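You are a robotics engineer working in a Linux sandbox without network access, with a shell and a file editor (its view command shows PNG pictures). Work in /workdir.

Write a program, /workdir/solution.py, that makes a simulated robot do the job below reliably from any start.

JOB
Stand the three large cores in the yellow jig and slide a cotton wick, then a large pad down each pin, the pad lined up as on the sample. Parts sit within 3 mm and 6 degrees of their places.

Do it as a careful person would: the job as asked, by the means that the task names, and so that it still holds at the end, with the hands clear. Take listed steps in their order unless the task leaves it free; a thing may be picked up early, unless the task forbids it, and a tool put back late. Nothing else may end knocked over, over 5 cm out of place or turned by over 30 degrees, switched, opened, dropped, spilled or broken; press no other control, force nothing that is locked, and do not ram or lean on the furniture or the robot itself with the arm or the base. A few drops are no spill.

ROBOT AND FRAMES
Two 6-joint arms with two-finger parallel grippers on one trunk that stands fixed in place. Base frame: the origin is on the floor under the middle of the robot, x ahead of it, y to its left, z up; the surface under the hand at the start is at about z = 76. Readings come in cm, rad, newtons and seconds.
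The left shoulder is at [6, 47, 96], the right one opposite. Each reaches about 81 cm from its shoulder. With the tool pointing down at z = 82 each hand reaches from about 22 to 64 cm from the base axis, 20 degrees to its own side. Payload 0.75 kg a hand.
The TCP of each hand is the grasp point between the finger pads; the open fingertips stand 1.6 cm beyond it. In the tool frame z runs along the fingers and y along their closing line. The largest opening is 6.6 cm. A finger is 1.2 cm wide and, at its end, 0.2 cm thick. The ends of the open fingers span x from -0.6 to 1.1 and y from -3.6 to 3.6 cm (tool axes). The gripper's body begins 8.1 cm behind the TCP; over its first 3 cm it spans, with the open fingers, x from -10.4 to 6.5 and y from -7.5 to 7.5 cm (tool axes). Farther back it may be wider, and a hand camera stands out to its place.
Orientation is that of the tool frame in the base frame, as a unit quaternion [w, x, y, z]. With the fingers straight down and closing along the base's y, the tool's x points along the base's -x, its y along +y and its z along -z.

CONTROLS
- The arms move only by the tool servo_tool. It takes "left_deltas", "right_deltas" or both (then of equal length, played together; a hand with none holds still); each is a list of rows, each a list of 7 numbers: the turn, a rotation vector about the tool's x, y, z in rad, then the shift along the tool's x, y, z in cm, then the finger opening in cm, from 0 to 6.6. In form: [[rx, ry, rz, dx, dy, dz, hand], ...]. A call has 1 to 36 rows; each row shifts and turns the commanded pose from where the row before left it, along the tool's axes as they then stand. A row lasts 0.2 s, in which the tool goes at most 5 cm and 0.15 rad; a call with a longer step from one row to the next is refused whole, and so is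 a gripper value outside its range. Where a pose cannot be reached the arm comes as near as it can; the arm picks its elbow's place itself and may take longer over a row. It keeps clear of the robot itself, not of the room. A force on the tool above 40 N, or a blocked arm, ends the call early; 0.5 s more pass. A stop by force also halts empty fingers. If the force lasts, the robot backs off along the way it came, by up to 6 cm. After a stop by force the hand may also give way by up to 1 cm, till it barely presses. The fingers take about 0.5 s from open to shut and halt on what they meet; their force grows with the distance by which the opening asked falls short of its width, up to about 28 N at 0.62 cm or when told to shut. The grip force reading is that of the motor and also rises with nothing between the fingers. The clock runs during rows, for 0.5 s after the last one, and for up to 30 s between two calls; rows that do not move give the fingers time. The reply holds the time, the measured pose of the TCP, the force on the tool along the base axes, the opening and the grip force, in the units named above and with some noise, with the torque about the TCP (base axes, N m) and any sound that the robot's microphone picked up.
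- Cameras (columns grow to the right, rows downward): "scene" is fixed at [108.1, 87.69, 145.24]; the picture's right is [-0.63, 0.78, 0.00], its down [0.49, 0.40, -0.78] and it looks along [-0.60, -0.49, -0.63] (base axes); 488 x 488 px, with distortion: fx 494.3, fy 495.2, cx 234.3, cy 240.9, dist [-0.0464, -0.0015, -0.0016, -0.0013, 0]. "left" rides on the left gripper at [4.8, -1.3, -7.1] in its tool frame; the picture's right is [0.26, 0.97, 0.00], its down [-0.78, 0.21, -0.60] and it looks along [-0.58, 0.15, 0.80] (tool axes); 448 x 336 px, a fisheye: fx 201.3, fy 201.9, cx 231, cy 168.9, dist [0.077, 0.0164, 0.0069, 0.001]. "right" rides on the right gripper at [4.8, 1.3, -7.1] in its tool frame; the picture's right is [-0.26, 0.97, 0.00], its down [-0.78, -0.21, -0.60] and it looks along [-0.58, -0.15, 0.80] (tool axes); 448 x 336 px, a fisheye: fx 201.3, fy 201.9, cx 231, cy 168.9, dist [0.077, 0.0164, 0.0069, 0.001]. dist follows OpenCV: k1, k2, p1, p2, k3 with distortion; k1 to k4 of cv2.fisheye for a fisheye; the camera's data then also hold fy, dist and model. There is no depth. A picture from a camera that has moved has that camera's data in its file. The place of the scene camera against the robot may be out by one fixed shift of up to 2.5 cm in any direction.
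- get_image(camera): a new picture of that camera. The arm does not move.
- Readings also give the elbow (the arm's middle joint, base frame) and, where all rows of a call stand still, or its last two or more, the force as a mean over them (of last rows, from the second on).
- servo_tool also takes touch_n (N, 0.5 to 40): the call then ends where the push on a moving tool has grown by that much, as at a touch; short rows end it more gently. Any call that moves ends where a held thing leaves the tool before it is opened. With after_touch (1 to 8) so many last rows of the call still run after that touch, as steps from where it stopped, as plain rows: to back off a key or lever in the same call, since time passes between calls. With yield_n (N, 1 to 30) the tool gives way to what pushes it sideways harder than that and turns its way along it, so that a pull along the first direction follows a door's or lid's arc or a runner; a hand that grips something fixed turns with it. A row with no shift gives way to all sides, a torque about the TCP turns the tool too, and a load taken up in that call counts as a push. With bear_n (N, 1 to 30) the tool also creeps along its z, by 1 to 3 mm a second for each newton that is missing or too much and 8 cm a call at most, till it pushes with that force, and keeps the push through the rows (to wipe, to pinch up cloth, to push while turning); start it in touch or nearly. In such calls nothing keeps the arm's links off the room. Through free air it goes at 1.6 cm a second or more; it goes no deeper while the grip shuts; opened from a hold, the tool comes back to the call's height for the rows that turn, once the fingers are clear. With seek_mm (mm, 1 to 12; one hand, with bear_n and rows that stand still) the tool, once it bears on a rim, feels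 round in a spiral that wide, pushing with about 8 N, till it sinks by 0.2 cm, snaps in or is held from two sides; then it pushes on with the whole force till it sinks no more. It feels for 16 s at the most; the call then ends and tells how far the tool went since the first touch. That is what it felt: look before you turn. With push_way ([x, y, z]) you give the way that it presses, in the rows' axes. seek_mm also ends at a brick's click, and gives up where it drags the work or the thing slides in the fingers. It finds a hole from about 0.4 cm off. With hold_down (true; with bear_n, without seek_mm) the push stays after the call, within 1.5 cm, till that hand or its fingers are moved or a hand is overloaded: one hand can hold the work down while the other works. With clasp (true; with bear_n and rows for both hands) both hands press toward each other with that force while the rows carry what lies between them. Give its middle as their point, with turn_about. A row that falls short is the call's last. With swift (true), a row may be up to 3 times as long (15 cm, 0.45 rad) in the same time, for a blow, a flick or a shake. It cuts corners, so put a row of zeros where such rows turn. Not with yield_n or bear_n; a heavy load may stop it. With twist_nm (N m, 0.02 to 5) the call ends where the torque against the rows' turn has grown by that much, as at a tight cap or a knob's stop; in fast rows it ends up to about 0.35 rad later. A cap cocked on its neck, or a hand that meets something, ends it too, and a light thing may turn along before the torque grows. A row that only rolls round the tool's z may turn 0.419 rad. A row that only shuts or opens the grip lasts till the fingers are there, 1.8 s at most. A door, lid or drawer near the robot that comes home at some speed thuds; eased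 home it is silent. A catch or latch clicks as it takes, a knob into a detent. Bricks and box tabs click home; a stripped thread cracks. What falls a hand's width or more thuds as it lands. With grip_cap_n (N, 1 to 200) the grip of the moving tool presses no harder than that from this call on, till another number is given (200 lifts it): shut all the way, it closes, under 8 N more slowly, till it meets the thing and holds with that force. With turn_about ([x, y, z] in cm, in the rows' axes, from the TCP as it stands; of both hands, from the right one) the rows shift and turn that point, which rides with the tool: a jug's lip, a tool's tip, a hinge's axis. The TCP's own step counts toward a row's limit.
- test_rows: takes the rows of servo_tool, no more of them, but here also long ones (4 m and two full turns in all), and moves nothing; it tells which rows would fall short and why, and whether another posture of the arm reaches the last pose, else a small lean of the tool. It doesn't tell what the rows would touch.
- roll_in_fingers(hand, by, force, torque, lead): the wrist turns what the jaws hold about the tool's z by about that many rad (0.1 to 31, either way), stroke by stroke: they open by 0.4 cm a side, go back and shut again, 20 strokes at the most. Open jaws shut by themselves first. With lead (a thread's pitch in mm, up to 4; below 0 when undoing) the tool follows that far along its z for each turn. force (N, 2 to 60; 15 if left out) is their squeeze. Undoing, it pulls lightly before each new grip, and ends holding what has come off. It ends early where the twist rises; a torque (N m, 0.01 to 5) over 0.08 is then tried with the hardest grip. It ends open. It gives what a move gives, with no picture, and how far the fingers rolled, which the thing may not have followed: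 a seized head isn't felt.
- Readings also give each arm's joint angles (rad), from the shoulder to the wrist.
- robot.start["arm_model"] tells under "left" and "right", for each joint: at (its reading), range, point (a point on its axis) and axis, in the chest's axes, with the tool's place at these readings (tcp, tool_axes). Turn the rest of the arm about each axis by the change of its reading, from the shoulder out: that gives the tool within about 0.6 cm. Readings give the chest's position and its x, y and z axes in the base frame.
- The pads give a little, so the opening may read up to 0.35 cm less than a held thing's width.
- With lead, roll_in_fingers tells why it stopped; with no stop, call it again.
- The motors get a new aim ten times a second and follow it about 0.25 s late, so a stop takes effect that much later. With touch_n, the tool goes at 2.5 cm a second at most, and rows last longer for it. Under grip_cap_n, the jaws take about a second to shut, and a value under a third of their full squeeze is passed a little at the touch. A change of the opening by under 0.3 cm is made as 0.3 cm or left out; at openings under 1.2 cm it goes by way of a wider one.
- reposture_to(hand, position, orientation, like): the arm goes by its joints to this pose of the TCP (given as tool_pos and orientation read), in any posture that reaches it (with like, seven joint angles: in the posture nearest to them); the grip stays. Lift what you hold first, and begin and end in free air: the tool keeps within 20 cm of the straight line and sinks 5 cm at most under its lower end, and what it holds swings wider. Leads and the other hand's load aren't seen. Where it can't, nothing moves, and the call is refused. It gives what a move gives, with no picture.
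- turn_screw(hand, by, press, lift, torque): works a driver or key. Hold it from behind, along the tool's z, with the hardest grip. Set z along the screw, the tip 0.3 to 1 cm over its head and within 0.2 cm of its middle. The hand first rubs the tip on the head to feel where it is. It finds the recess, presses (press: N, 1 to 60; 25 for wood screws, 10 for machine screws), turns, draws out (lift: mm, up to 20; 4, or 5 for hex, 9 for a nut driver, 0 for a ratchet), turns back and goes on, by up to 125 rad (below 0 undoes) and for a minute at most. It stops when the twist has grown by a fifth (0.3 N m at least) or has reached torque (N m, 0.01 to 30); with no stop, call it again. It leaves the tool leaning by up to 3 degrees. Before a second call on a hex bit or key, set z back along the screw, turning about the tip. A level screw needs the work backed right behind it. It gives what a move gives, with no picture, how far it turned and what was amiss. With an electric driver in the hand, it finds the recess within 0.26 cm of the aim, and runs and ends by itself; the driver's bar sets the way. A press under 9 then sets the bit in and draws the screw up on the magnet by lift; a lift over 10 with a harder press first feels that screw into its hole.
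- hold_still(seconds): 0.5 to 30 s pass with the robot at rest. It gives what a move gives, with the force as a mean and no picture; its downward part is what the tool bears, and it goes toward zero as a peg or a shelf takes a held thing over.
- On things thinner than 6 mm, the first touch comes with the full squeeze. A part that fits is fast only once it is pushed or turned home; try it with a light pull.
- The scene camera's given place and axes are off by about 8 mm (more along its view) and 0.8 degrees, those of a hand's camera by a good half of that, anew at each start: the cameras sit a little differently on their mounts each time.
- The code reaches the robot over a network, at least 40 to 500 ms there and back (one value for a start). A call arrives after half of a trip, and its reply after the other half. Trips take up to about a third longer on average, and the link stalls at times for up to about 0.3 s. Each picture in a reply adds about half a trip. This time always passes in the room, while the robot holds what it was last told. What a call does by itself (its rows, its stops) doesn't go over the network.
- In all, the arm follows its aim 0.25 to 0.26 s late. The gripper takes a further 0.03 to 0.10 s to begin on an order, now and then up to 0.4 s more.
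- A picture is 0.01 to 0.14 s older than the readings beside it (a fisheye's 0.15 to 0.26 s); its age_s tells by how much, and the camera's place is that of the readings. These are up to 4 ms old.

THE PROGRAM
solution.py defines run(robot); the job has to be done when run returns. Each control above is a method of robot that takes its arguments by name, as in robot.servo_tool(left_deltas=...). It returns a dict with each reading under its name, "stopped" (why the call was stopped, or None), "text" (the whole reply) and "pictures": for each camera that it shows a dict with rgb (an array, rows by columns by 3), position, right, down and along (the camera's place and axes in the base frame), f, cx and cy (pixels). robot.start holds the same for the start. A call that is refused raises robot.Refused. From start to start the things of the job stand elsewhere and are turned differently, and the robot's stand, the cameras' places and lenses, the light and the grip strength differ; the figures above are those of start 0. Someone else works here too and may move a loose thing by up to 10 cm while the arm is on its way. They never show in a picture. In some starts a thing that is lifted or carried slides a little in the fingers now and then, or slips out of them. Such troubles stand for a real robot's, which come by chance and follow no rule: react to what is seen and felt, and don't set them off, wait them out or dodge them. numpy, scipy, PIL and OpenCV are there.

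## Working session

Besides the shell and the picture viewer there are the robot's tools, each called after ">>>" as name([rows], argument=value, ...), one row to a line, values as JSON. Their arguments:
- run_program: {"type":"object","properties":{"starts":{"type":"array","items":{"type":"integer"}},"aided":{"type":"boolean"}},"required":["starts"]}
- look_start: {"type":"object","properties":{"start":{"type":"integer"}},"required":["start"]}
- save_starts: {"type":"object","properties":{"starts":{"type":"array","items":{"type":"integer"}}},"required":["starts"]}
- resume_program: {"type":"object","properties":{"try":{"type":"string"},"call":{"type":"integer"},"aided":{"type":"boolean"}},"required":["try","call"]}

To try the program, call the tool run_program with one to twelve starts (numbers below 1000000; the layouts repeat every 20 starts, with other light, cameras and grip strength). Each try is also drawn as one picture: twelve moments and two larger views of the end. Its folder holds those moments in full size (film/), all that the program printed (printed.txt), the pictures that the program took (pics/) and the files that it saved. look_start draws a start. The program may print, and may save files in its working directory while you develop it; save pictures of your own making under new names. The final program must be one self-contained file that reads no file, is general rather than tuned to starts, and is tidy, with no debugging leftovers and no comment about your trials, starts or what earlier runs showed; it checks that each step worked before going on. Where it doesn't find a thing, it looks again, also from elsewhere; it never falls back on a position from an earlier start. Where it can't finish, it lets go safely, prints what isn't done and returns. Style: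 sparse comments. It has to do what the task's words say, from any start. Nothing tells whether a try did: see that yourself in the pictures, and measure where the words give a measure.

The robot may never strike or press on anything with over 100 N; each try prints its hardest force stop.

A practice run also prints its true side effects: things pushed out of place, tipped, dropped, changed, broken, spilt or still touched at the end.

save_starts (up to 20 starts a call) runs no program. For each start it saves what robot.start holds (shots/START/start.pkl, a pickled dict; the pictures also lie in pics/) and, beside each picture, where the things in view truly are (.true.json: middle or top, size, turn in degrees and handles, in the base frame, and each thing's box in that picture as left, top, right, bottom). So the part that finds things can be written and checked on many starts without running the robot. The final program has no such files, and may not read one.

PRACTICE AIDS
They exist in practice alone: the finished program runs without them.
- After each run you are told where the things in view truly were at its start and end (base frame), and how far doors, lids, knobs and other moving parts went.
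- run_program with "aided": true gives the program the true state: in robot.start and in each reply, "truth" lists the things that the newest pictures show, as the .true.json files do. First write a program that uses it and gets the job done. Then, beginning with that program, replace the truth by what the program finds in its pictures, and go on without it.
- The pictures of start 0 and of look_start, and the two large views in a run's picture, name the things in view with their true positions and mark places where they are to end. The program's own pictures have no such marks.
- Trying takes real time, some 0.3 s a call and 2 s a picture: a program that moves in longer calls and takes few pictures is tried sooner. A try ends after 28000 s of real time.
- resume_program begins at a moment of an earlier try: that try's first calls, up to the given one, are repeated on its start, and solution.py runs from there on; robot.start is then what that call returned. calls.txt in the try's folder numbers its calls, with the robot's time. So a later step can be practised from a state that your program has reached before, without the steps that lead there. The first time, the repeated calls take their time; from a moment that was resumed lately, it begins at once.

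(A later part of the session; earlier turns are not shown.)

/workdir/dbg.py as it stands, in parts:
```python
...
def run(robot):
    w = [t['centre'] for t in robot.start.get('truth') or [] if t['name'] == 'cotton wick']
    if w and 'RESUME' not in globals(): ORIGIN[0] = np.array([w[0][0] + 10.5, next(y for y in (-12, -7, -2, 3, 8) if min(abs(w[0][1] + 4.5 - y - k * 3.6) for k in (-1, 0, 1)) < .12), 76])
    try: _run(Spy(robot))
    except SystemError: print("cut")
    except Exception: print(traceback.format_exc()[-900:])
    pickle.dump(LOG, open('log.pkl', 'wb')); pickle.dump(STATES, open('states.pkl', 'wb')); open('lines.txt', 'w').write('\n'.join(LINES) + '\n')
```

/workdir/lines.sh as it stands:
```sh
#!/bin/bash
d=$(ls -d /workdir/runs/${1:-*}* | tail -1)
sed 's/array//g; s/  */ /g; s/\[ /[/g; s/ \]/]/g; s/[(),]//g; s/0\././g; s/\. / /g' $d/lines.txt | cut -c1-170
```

>>> run_program(starts=[0,1,2,4,5,6], aided=true)

```text
start 0: the program ran to its end; ended at 804 s after 379 calls; force stops 0; side effects: none; picture: runs/017_start0/film.png
truly, at the start (base frame, cm): large core middle [41.8, 23.8, 77.3], turned 79.0 degrees; cotton wick middle [43.0, -2.9, 77.8], turned -90.0 degrees; large pad middle [36.9, -2.2, 77.2], turned 14.0 degrees; large core middle [44.8, 16.7, 77.3], turned 91.0 degrees; cotton wick middle [43.0, -6.5, 77.8], turned -90.0 degrees; large pad middle [39.3, -18.3, 77.2], turned -23.0 degrees; large core middle [43.4, 8.5, 77.3], turned 95.0 degrees; cotton wick middle [43.0, -10.1, 77.8], turned -90.0 degrees; large pad middle [34.9, 6.8, 77.2], turned 95.0 degrees; batch card middle [66.0, 2.0, 76.1], turned -86.0 degrees
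truly, at the end (base frame, cm): large core middle [53.5, -2.0, 81.2], turned 90.0 degrees; large pad middle [53.5, -8.6, 83.0], turned 87.0 degrees; large core middle [53.5, -8.6, 81.2], turned 90.0 degrees; large pad middle [53.5, -1.9, 83.0], turned -107.0 degrees; large core middle [53.5, 4.6, 81.2], turned 90.0 degrees; cotton wick middle [53.6, -8.5, 83.1], turned -160.0 degrees; large pad middle [53.6, 4.5, 83.0], turned -87.0 degrees; batch card middle [66.0, 2.0, 76.1], turned -86.0 degrees; bench scale tare button middle [62.4, 16.5, 77.9], slid to -0.0 (shut 0.0, open 0.2); rubber stamp middle [78.0, 2.0, 79.9], turned -90.0 degrees; ink pad middle [78.5, -10.0, 76.8], turned -90.0 degrees; bench scale middle [71.0, 22.0, 76.9], turned -90.0 degrees; sponge middle [78.0, -24.0, 77.6]
truly, parts that move: bench scale tare button slides from 0 (shut) to 2 (open) mm: -0 at the start, -0 to -0 on the way, -0 at the end
Setback: a core is not where it was.
Setback: a pad does not sit right yet.
Setback: a pad does not sit right yet.
Setback: a pad does not sit right yet.
Setback: a pad has shifted on its pin.
Traceback (most recent call last):
  File "solution.py", line 1591, in run
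    try: _run(Spy(robot))
         ~~~~^^^^^^^^^^^^
  File "solution.py", line 1524, in run
    done = job.work()
  File "solution.py", line 1488, in work
    checkpoint(self)  #D
    ~~~~~~~~~~^^^^^^
  File "solution.py", line 1573, in checkpoint
    if globals().get('STOP_AFTER', 99) <= len(STATES) or NOW[0] > 1800 or sum('TROUBLE' in l for l in LINES) > globals().get('MAX_TROUBLES', 4): raise SystemError('enough')
                                                                                                                                                 ^^^^^^^^^^^^^^^^^^^^^^^^^^^
SystemError: enough

start 1: the program ran to its end; ended at 1020 s after 445 calls; force stops 0; side effects: none; picture: runs/017_start1/film.png
truly, at the start (base frame, cm): large core middle [48.2, 27.3, 77.3], turned 113.0 degrees; cotton wick middle [38.0, -2.9, 77.8], turned -90.0 degrees; large pad middle [37.3, 2.4, 77.2], turned 16.0 degrees; large core middle [36.1, 15.8, 77.3], turned 93.0 degrees; cotton wick middle [38.0, -6.5, 77.8], turned -90.0 degrees; large pad middle [59.4, -19.2, 77.2], turned 100.0 degrees; large core middle [36.3, 8.3, 77.3], turned 89.0 degrees; cotton wick middle [38.0, -10.1, 77.8], turned -90.0 degrees; large pad middle [41.3, -24.0, 77.2], turned 1.0 degrees; bench scale tare button middle [57.4, 16.5, 77.9], slid to -0.0 (shut 0.0, open 0.2)
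truly, at the end (base frame, cm): large core middle [48.5, 4.6, 81.2], turned 91.0 degrees; large pad middle [48.5, 4.7, 83.0], turned -75.0 degrees; large core middle [48.5, -2.0, 81.2], turned 90.0 degrees; large pad middle [48.5, -8.6, 83.0], turned -87.0 degrees; large core middle [48.5, -8.6, 81.2], turned -90.0 degrees; large pad middle [48.5, -2.0, 83.0], turned 91.0 degrees; bench scale tare button middle [57.4, 16.5, 77.9], slid to -0.0 (shut 0.0, open 0.2); batch card middle [61.0, 2.0, 76.1], turned -86.0 degrees; bench scale middle [66.0, 22.0, 76.9], turned -90.0 degrees; rubber stamp middle [73.0, 2.0, 79.9], turned -90.0 degrees; ink pad middle [73.5, -10.0, 76.8], turned -90.0 degrees; sponge middle [73.0, -24.0, 77.6]; vaporiser core middle [60.7, 41.3, 77.2], turned -86.0 degrees
truly, parts that move: bench scale tare button slides from 0 (shut) to 2 (open) mm: -0 at the start, -0 to -0 on the way, -0 at the end
Setback: a core is not where it was.
Setback: the core has left the fingers.
Setback: the pad cannot be fitted as it is held.
Setback: a pad does not sit right yet.
Setback: a pad cannot be taken hold of to put it right.
Traceback (most recent call last):
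  File "solution.py", line 1591, in run
    try: _run(Spy(robot))
         ~~~~^^^^^^^^^^^^
  File "solution.py", line 1524, in run
    done = job.work()
  File "solution.py", line 1488, in work
    checkpoint(self)  #D
    ~~~~~~~~~~^^^^^^
  File "solution.py", line 1573, in checkpoint
    if globals().get('STOP_AFTER', 99) <= len(STATES) or NOW[0] > 1800 or sum('TROUBLE' in l for l in LINES) > globals().get('MAX_TROUBLES', 4): raise SystemError('enough')
                                                                                                                                                 ^^^^^^^^^^^^^^^^^^^^^^^^^^^
SystemError: enough

start 2: the program ran to its end; ended at 925 s after 413 calls; force stops 0; side effects: none; picture: runs/017_start2/film.png
truly, at the start (base frame, cm): large core middle [35.4, 17.0, 77.3], turned 73.0 degrees; cotton wick middle [33.0, -12.9, 77.8], turned -90.0 degrees; large pad middle [31.9, -7.9, 77.2], turned -154.0 degrees; large core middle [31.6, 7.3, 77.3], turned 86.0 degrees; cotton wick middle [33.0, -16.5, 77.8], turned -90.0 degrees; large pad middle [51.1, -28.0, 77.2], turned -40.0 degrees; large core middle [34.2, -1.2, 77.3], turned 99.0 degrees; cotton wick middle [33.0, -20.1, 77.8], turned -90.0 degrees; large pad middle [27.1, -28.9, 77.2], turned 51.0 degrees; bench scale tare button middle [52.4, 6.5, 77.9], slid to -0.0 (shut 0.0, open 0.2); batch card middle [56.0, -8.0, 76.1], turned -86.0 degrees; bench scale middle [61.0, 12.0, 76.9], turned -90.0 degrees; ink pad middle [68.5, -20.0, 76.8], turned -90.0 degrees
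truly, at the end (base frame, cm): large core middle [43.5, -5.4, 81.2], turned 90.0 degrees; large pad middle [43.5, -12.0, 83.0], turned 88.0 degrees; large core middle [43.5, -12.0, 81.2], turned 91.0 degrees; large pad middle [43.5, -5.4, 83.0], turned 91.0 degrees; large core middle [43.5, -18.6, 81.2], turned 90.0 degrees; cotton wick middle [43.5, -18.6, 83.1], turned 40.0 degrees; large pad middle [43.5, -18.5, 83.0], turned 85.0 degrees; batch card middle [56.0, -8.0, 76.1], turned -86.0 degrees; bench scale tare button middle [52.4, 6.5, 77.9], slid to -0.0 (shut 0.0, open 0.2); ink pad middle [68.5, -20.0, 76.8], turned -90.0 degrees; rubber stamp middle [68.0, -8.0, 79.9], turned -90.0 degrees; vaporiser core middle [56.3, 45.1, 77.2], turned 97.0 degrees; sponge middle [68.0, -34.0, 77.6]; vaporiser core middle [57.5, 35.9, 77.2], turned 78.0 degrees; vaporiser core middle [55.6, 40.3, 77.2], turned 82.0 degrees; vaporiser core middle [55.8, 31.3, 77.2], turned -86.0 degrees
truly, parts that move: bench scale tare button slides from 0 (shut) to 2 (open) mm: -0 at the start, -0 to -0 on the way, -0 at the end
Setback: a pad does not sit right yet.
Setback: a pad does not sit right yet.
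Setback: a pad does not sit right yet.
Setback: a pad has shifted on its pin.
Setback: a pad has shifted on its pin.
Traceback (most recent call last):
  File "solution.py", line 1591, in run
    try: _run(Spy(robot))
         ~~~~^^^^^^^^^^^^
  File "solution.py", line 1524, in run
    done = job.work()
  File "solution.py", line 1488, in work
    checkpoint(self)  #D
    ~~~~~~~~~~^^^^^^
  File "solution.py", line 1573, in checkpoint
    if globals().get('STOP_AFTER', 99) <= len(STATES) or NOW[0] > 1800 or sum('TROUBLE' in l for l in LINES) > globals().get('MAX_TROUBLES', 4): raise SystemError('enough')
                                                                                                                                                 ^^^^^^^^^^^^^^^^^^^^^^^^^^^
SystemError: enough

start 4: the program ran to its end; ended at 638 s after 292 calls; force stops 0; side effects: none; picture: runs/017_start4/film.png
truly, at the start (base frame, cm): large core middle [35.1, 22.2, 77.3], turned 91.0 degrees; cotton wick middle [38.0, -2.9, 77.8], turned -90.0 degrees; large pad middle [55.6, -19.3, 77.2], turned -63.0 degrees; large core middle [39.3, 15.3, 77.3], turned 83.0 degrees; cotton wick middle [38.0, -6.5, 77.8], turned -90.0 degrees; large pad middle [37.4, -23.6, 77.2], turned 97.0 degrees; large core middle [39.0, 3.3, 77.3], turned 79.0 degrees; cotton wick middle [38.0, -10.1, 77.8], turned -90.0 degrees; large pad middle [45.8, -14.8, 77.3], turned 79.0 degrees; batch card middle [61.0, 2.0, 76.1], turned -86.0 degrees; ink pad middle [73.5, -10.0, 76.8], turned -90.0 degrees; sponge middle [73.0, -24.0, 77.6]; bench scale tare button middle [57.4, 16.5, 77.9], slid to -0.0 (shut 0.0, open 0.2)
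truly, at the end (base frame, cm): large core middle [48.5, 4.6, 81.2], turned 90.0 degrees; cotton wick middle [48.5, 4.5, 83.1], turned 1.0 degrees; large pad middle [55.6, -19.3, 77.2], turned -63.0 degrees; large core middle [48.5, -8.6, 81.2], turned 90.0 degrees; cotton wick middle [48.5, -2.0, 83.1], turned -163.0 degrees; large pad middle [48.4, -8.6, 83.0], turned 109.0 degrees; large core middle [48.5, -2.0, 81.2], turned 90.0 degrees; large pad middle [45.8, -14.8, 77.3], turned 79.0 degrees; batch card middle [61.0, 2.0, 76.1], turned -86.0 degrees; ink pad middle [73.5, -10.0, 76.8], turned -90.0 degrees; bench scale tare button middle [57.4, 16.5, 77.9], slid to -0.0 (shut 0.0, open 0.2); rubber stamp middle [73.0, 2.0, 79.9], turned -90.0 degrees; sponge middle [73.0, -24.0, 77.6]; bench scale middle [66.0, 22.0, 76.9], turned -90.0 degrees; vaporiser core middle [62.5, 45.9, 77.2], turned 78.0 degrees; vaporiser core middle [61.3, 55.1, 77.2], turned 97.0 degrees
truly, parts that move: bench scale tare button slides from 0 (shut) to 2 (open) mm: -0 at the start, -0 to -0 on the way, -0 at the end
Setback: there is no free way for the left arm.
Setback: a core is not where it was.
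Setback: a core is not where it was.
Setback: the core cannot be fitted as it is held.
Setback: a pad does not sit right yet.
Traceback (most recent call last):
  File "solution.py", line 1591, in run
    try: _run(Spy(robot))
         ~~~~^^^^^^^^^^^^
  File "solution.py", line 1524, in run
    done = job.work()
  File "solution.py", line 1488, in work
    checkpoint(self)  #D
    ~~~~~~~~~~^^^^^^
  File "solution.py", line 1573, in checkpoint
    if globals().get('STOP_AFTER', 99) <= len(STATES) or NOW[0] > 1800 or sum('TROUBLE' in l for l in LINES) > globals().get('MAX_TROUBLES', 4): raise SystemError('enough')
                                                                                                                                                 ^^^^^^^^^^^^^^^^^^^^^^^^^^^
SystemError: enough

start 5: the program ran to its end; ended at 744 s after 347 calls; force stops 0; side effects: none; picture: runs/017_start5/film.png
truly, at the start (base frame, cm): large core middle [36.6, 39.4, 77.3], turned 116.0 degrees; cotton wick middle [33.0, 7.1, 77.8], turned -90.0 degrees; large pad middle [27.6, -7.7, 77.2], turned 76.0 degrees; large core middle [31.0, 26.1, 77.3], turned 80.0 degrees; cotton wick middle [33.0, 3.5, 77.8], turned -90.0 degrees; large pad middle [27.6, -17.2, 77.2], turned 121.0 degrees; large core middle [34.1, 17.8, 77.3], turned 76.0 degrees; cotton wick middle [33.0, -0.1, 77.8], turned -90.0 degrees; large pad middle [38.2, -13.5, 77.2], turned 177.0 degrees; bench scale tare button middle [52.4, 26.5, 77.9], slid to -0.0 (shut 0.0, open 0.2); batch card middle [56.0, 12.0, 76.1], turned -86.0 degrees; bench scale middle [61.0, 32.0, 76.9], turned -90.0 degrees; rubber stamp middle [68.0, 12.0, 79.9], turned -90.0 degrees; sponge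 middle [68.0, -14.0, 77.6]; ink pad middle [68.5, 0.0, 76.8], turned -90.0 degrees; vaporiser core middle [55.7, 51.3, 77.2], turned -86.0 degrees
truly, at the end (base frame, cm): large core middle [43.5, 14.6, 81.2], turned 90.0 degrees; large pad middle [43.6, 14.5, 83.0], turned 84.0 degrees; large core middle [43.5, 1.4, 81.2], turned 90.0 degrees; cotton wick middle [43.5, 7.9, 83.1], turned -1.0 degrees; large pad middle [27.6, -7.1, 77.2], turned -20.0 degrees; large core middle [43.5, 8.0, 81.2], turned 90.0 degrees; large pad middle [43.5, 1.4, 83.0], turned -94.0 degrees; batch card middle [56.0, 12.0, 76.1], turned -86.0 degrees; ink pad middle [68.5, 0.0, 76.8], turned -90.0 degrees; bench scale tare button middle [52.4, 26.5, 77.9], slid to -0.0 (shut 0.0, open 0.2); sponge middle [68.0, -14.0, 77.6]; rubber stamp middle [68.0, 12.0, 79.9], turned -90.0 degrees
truly, parts that move: bench scale tare button slides from 0 (shut) to 2 (open) mm: -0 at the start, -0 to -0 on the way, -0 at the end
Setback: a core is not where it was.
Setback: a core is not where it was.
Setback: a pad does not sit right yet.
Setback: a pad was missed by the fingers.
Setback: the pad cannot be fitted as it is held.
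Traceback (most recent call last):
  File "solution.py", line 1591, in run
    try: _run(Spy(robot))
         ~~~~^^^^^^^^^^^^
  File "solution.py", line 1524, in run
    done = job.work()
  File "solution.py", line 1488, in work
    checkpoint(self)  #D
    ~~~~~~~~~~^^^^^^
  File "solution.py", line 1573, in checkpoint
    if globals().get('STOP_AFTER', 99) <= len(STATES) or NOW[0] > 1800 or sum('TROUBLE' in l for l in LINES) > globals().get('MAX_TROUBLES', 4): raise SystemError('enough')
                                                                                                                                                 ^^^^^^^^^^^^^^^^^^^^^^^^^^^
SystemError: enough

start 6: the program ran to its end; ended at 620 s after 294 calls; force stops 0; side effects: none; picture: runs/017_start6/film.png
truly, at the start (base frame, cm): large core middle [38.6, 26.3, 77.3], turned 87.0 degrees; cotton wick middle [33.0, -2.9, 77.8], turned -90.0 degrees; large pad middle [35.7, -22.3, 77.2], turned 74.0 degrees; large core middle [30.9, 18.3, 77.3], turned 76.0 degrees; cotton wick middle [33.0, -6.5, 77.8], turned -90.0 degrees; large pad middle [27.4, -1.0, 77.2], turned 69.0 degrees; large core middle [32.6, 6.8, 77.3], turned 84.0 degrees; cotton wick middle [33.0, -10.1, 77.8], turned -90.0 degrees; large pad middle [58.3, -21.8, 77.2], turned -92.0 degrees; bench scale tare button middle [52.4, 16.5, 77.9], slid to -0.0 (shut 0.0, open 0.2); batch card middle [56.0, 2.0, 76.1], turned -86.0 degrees; bench scale middle [61.0, 22.0, 76.9], turned -90.0 degrees; rubber stamp middle [68.0, 2.0, 79.9], turned -90.0 degrees; ink pad middle [68.5, -10.0, 76.8], turned -90.0 degrees; vaporiser core middle [55.8, 41.3, 77.2], turned -86.0 degrees
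truly, at the end (base frame, cm): large core middle [43.5, 4.5, 81.2], turned 90.0 degrees; cotton wick middle [43.5, 4.5, 83.1], turned 0.0 degrees; large pad middle [43.5, -8.6, 83.0], turned 89.0 degrees; large core middle [43.5, -2.0, 81.2], turned 92.0 degrees; cotton wick middle [43.5, -2.0, 83.1], turned -80.0 degrees; large pad middle [43.5, -2.0, 83.0], turned 104.0 degrees; large core middle [43.5, -8.6, 81.2], turned 90.0 degrees; cotton wick middle [43.5, -8.6, 83.1], turned -8.0 degrees; large pad middle [58.3, -21.8, 77.2], turned -92.0 degrees; batch card middle [56.0, 2.0, 76.1], turned -86.0 degrees; bench scale tare button middle [52.4, 16.5, 77.9], slid to -0.0 (shut 0.0, open 0.2); rubber stamp middle [68.0, 2.0, 79.9], turned -90.0 degrees; ink pad middle [68.5, -10.0, 76.8], turned -90.0 degrees; bench scale middle [61.0, 22.0, 76.9], turned -90.0 degrees; vaporiser core middle [57.5, 45.9, 77.2], turned 78.0 degrees; vaporiser core middle [55.8, 41.3, 77.2], turned -86.0 degrees
truly, parts that move: bench scale tare button slides from 0 (shut) to 2 (open) mm: -0 at the start, -0 to -0 on the way, -0 at the end
Setback: the pad cannot be fitted as it is held.
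Setback: a pad does not sit right yet.
Setback: a pad cannot be taken hold of to put it right.
Setback: a pad cannot be taken hold of to put it right.
Setback: a pad cannot be taken hold of to put it right.
Traceback (most recent call last):
  File "solution.py", line 1591, in run
    try: _run(Spy(robot))
         ~~~~^^^^^^^^^^^^
  File "solution.py", line 1524, in run
    done = job.work()
  File "solution.py", line 1488, in work
    checkpoint(self)  #D
    ~~~~~~~~~~^^^^^^
  File "solution.py", line 1573, in checkpoint
    if globals().get('STOP_AFTER', 99) <= len(STATES) or NOW[0] > 1800 or sum('TROUBLE' in l for l in LINES) > globals().get('MAX_TROUBLES', 4): raise SystemError('enough')
                                                                                                                                                 ^^^^^^^^^^^^^^^^^^^^^^^^^^^
SystemError: enough
```

```bash
cd /workdir; sed -i 's/    except Exception: print(traceback.format_exc()\[-900:\])/    except SystemError: print("cut")\n    except Exception: print(traceback.format_exc()[-900:])/' dbg.py; for r in 017_start0 017_start4 017_start6; do echo == $r; ./lines.sh $r | grep -v -E "settle|spot|vantage| track |slid" | awk '/MOVE pad/{p=1} p' | awk '/in hand/{last=$0; next} /locate pad/{loc=$0; next} /misfit|INSPECT/{print loc} /dipped/{print last} /grip/{print loc} /CHECK|over|locate core/{next} {print}' | cut -c1-130 | head -52; done
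```

```text
== 017_start0
510 MOVE pad right [-16.6 -.3] 4.4 60t -6.5 
531 locate pad [79 80 81] sup .84 n 237 moved [ .03 -.02 .1 .2 .3] true [-.04 .04 -.1] 90 89 0
534 grip 3.33 1.0 [3.5 2.9 -.9]
535 STOP stopped in row 1 right hand: the held thing left the tool; the commanded pose is now the measured one
557 in hand [.22 - .9] [.1 - .02 -5.4 1.4 3.7] [  -.05 .18] 1 0 1
557 dipped [ .01 -1.01  -.2 -.8] [2.7 1.2 -1.6]
561 down 2.4 [-.06 .05 2.48  - -.2] [1.1 .8 -.5] 4.12 .1
563 down 1.2 [.1 .01 1.58 .4 -.4 -.2] [3.4 3.5 -.5] 4.14 .5
565 down -.15 [.03 -.02 .06  -.2 -.] [1.4 .4 -.8] 4.14 .7
569 locate pad [87] sup .79 n 73 moved [-.05 -.06 -.24 .7 -1.3 -21.6] true [.04 .02 .09] 0 1 -1
569 misfit [.08 -.24 1.59 21.6]
569 TROUBLE a pad does not sit right yet
569 MOVE pad right [- -6.6] 4.4 35d -6.6 ADJUST
587 locate pad [88 89 90] sup .85 n 186 moved [.03 -.01 -.02 .2  .7] true [.07 -.14 .04] 0 2 -2
589 grip 3.86 3.2 [6.4 7.6 .7]
598 down -.15 [-.01 .02 .12  -.3 .] [-2.1 -4.2 -.1] 4.17 .6
602 locate pad [91] sup .83 n 63 moved [-.05 .05 -.2 -.1 -.9 -1.7] true [.05 -.09 .05] 0 0 -1
602 misfit [.07 -.2 .92 1.71]
602 MOVE pad left [-18.5 8.8] 4.4 125d 6.6 
620 locate pad [92 93 94] sup .94 n 249 moved [.02  -.01 .3 - .3] true [-.04 .04 -.13] 90 90 0
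622 grip 3.42 2.7 [-2.1 4.1 .4]
644 in hand [.19 - 1.12] [-.09 - .08 -1.2 .3 .6] [-.01 .03 .] 179 1 0
644 dipped [-.06 -.01 -1.32 .4 .1 -.7] [.1 .8 -2.9]
648 down 2.4 [.07 -.12 2.28 - .1 -.1] [5.2 -8.6 -2.7] 4.12 .9
650 down 1.2 [-.09 -.03 .9 .3 .2 -.1] [-.7 1.2 -2.1] 4.12 .8
652 down -.15 [-.03 .07 -.1 .2 .1 .1] [-1.2 2.3 -1.1] 4.12 .5
656 locate pad [100] sup .84 n 73 moved [-.09 .07 -.17 .2 -1.4 8.9] true [.03 .04 .04] 180 1 0
656 misfit [.11 -.17 1.33 8.89]
656 TROUBLE a pad does not sit right yet
656 MOVE pad left [-.1 6.7] 4.4 45t 6.6 ADJUST
666 locate pad [101 102 103] sup .72 n 221 moved [-.01 -.01  .2 -.1 -.4] true [-  .01 .02] 180 1 0
669 grip 3.84 3.3 [-2.2 3.1 -.1]
672 STOP stopped in row 1 left hand: the held thing left the tool; the commanded pose is now the measured one
678 down -.15 [-.01 -.03 .11 .1 -.1 -.3] [2.5 -3.5 .] 4.17 1.0
682 locate pad [104] sup .83 n 75 moved [-.11 -.03 -.1 -.4 .8 3.6] true [.14 .04 -.04] 180 1 0
682 misfit [.11 -.1 .87 3.57]
682 TROUBLE a pad does not sit right yet
682 MOVE pad left [-.1 6.6] 4.4 50d 6.6 ADJUST
700 STOP stopped in row 3 left hand: the held thing left the tool; the commanded pose is now the measured one
698 locate pad [105 106 107] sup .78 n 170 moved [.06 .03 - .2 .4 1.5] true [.17 .03 .02] 180 1 2
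700 grip 3.81 3.4 [.2 -.4 .2]
706 down -.15 [.08 -.07 .13 -.1 -.2 -.2] [1.8 -1.7 -1.5] 4.14 .8
710 locate pad [108] sup .91 n 53 moved [- -.07 -.17 -.2 -.6 2.] true [.14 -.02 .03] 180 0 2
710 misfit [.07 -.17 .64 2.02]
710 MOVE pad right [-14.2 -16.2] 4.4 70d .1 
733 locate pad [109 110 111] sup .69 n 177 moved [-.01 -.05 -.02 -1.2 .7 -.3] true [-.07 -.01 -.2] 90 88 0
736 grip 3.33 3.7 [1.1 .8 .]
759 in hand [.41 .01 .95] [-.04 .01 .05 -.5 .5 .5] [.09 -.06 .19] 178 1 -6
759 dipped [.08 .01 -1.18 -.3 .1 3.6] [-.6 -1.1 -.5]
765 down 2.4 [.12 .08 2.54 - -.1 .1] [.2 -.5 -.4] 4.12 .0
767 down 1.2 [.13 .12 1.8 -.1 -.4 .2] [-2.9 -4.7 2.2] 4.12 .1
770 down 1.2 [.16 .1 1.48 .1 -.2 .2] [1.5 2.9 -1.4] 4.14 .1
== 017_start4
584 MOVE pad right [-11.2 -21.4] 4.4 55d -6.5 
596 locate pad [94 95 96] sup .80 n 186 moved [-.01 - -.03 .1 -.2 .1] true [.04 -.12 -.05] 90 87 0
598 grip 3.44 6.8 [2 1.9 -.1]
600 STOP stopped in row 2 right hand: the held thing left the tool; the commanded pose is now the measured one
620 in hand [.55 - .71] [.05 - -.18 1.8 2 1.2] [.16 -.07 -.01] 2 1 0
620 dipped [-.04 -.02 -1.17 - .3 -4.6] [.1 .8 -1.6]
626 down 2.4 [.47 .1 3.35 -.2 -1.2 .3] [2.6 4.1 3.7] 3.86 22.2
630 down 2.4 [- -.14 2.23 -.2 .3 -.1] [-1 -2.2 -2.] 4.14 .1
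632 down 1.2 [.13 -.01 1.41 .4 -.2 -.2] [2.5 4.1 -.4] 4.17 .2
634 down -.15 [.02 -.06 -.18 -.1 - .3] [-1.2 -2.9 .5] 4.17 .9
638 locate pad [102] sup .83 n 52 moved [-.02 -.07 -.1 -.6 -1.3 7.] true [-.04 -.02 .09] 0 1 12
638 misfit [.08 -.1 1.53 7.02]
638 TROUBLE a pad does not sit right yet
== 017_start6
479 MOVE pad right [-7.8 -2.2] 4.4 45t -6.5 
494 locate pad [75 76 77] sup .82 n 250 moved [.02 -.02 .01 -.1 .1 -.3] true [.06 -.07 -.06] 90 89 0
496 grip 3.32 3.4 [-2.8 -1.7 -.3]
516 in hand [.28 - .83] [.05 - .01 -.2 .1 -.1] [-.02 .03 .13] 0 1 1
516 dipped [-.04 -.03 -1.16 -.1  -.4] [.7 .6 -1.]
520 down 2.4 [- -.05 2.38 -.2  .3] [-.3 -1.5 -2.3] 4.16 .5
522 down 1.2 [-.01 -.06 1.34 .1 -.2 -.1] [-1.9 -4.2 -.9] 4.16 .0
524 down -.15 [.06 -.03 .02 - -.2 -.1] [-.6 -3 -1.3] 4.16 1.0
528 locate pad [83] sup .88 n 82 moved [-.13 -.02 -.09 .1 .4 -.8] true [.08 .02 -.06] 0 1 0
528 misfit [.13 -.09 .38 .82]
528 MOVE pad right [-16.1 1.] 4.4 55t .1 
544 locate pad [84 85 86] sup .90 n 249 moved [- -.01 -.01  -.1 .2] true [.06   -.12] 90 89 -1
546 grip 3.42 5.3 [2.6 3.7 -.3]
547 STOP stopped in row 2 right hand: the held thing left the tool; the commanded pose is now the measured one
549 STOP stopped in row 3 right hand: the held thing left the tool; the commanded pose is now the measured one
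551 TROUBLE the pad cannot be fitted as it is held
569 MOVE pad right [-16.3 2.9] 4.4 55t .1 
586 STOP stopped in row 3 right hand: the held thing left the tool; the commanded pose is now the measured one
582 locate pad [90 91 92] sup .86 n 250 moved [.02 -.03 .03 .3 -.1 -.2] true [.04 -.04 -.14] 90 89 0
586 grip 3.4 3.2 [-1.9 -2 .]
608 in hand [.18 -.01 .96] [.03 -.01 -.02 1.5 .2 -.3] [.03 -.01 .1] 0 1 0
608 dipped [.02 -.08 -1.18 -.1 -.2 .1] [.5 1.4 -.9]
612 down 2.4 [.02 .02 2.42 .3 -.1 -.] [2.1 3.9 -2.2] 4.18 .1
614 down 1.2 [.07 .07 1.24 .1 -.1 -.1] [2.6 4 -.4] 4.18 .7
616 down -.15 [.01 .01 .01  -.2 -.1] [.6 -1.3 .5] 4.18 1.1
620 locate pad [98] sup .92 n 73 moved [-.01 .01 -.24 .7 -2.2 14.1] true [.05 .01 .05] 0 2 0
620 misfit [.01 -.24 2.14 14.19]
620 TROUBLE a pad does not sit right yet
620 TROUBLE a pad cannot be taken hold of to put it right
620 TROUBLE a pad cannot be taken hold of to put it right
620 TROUBLE a pad cannot be taken hold of to put it right
```

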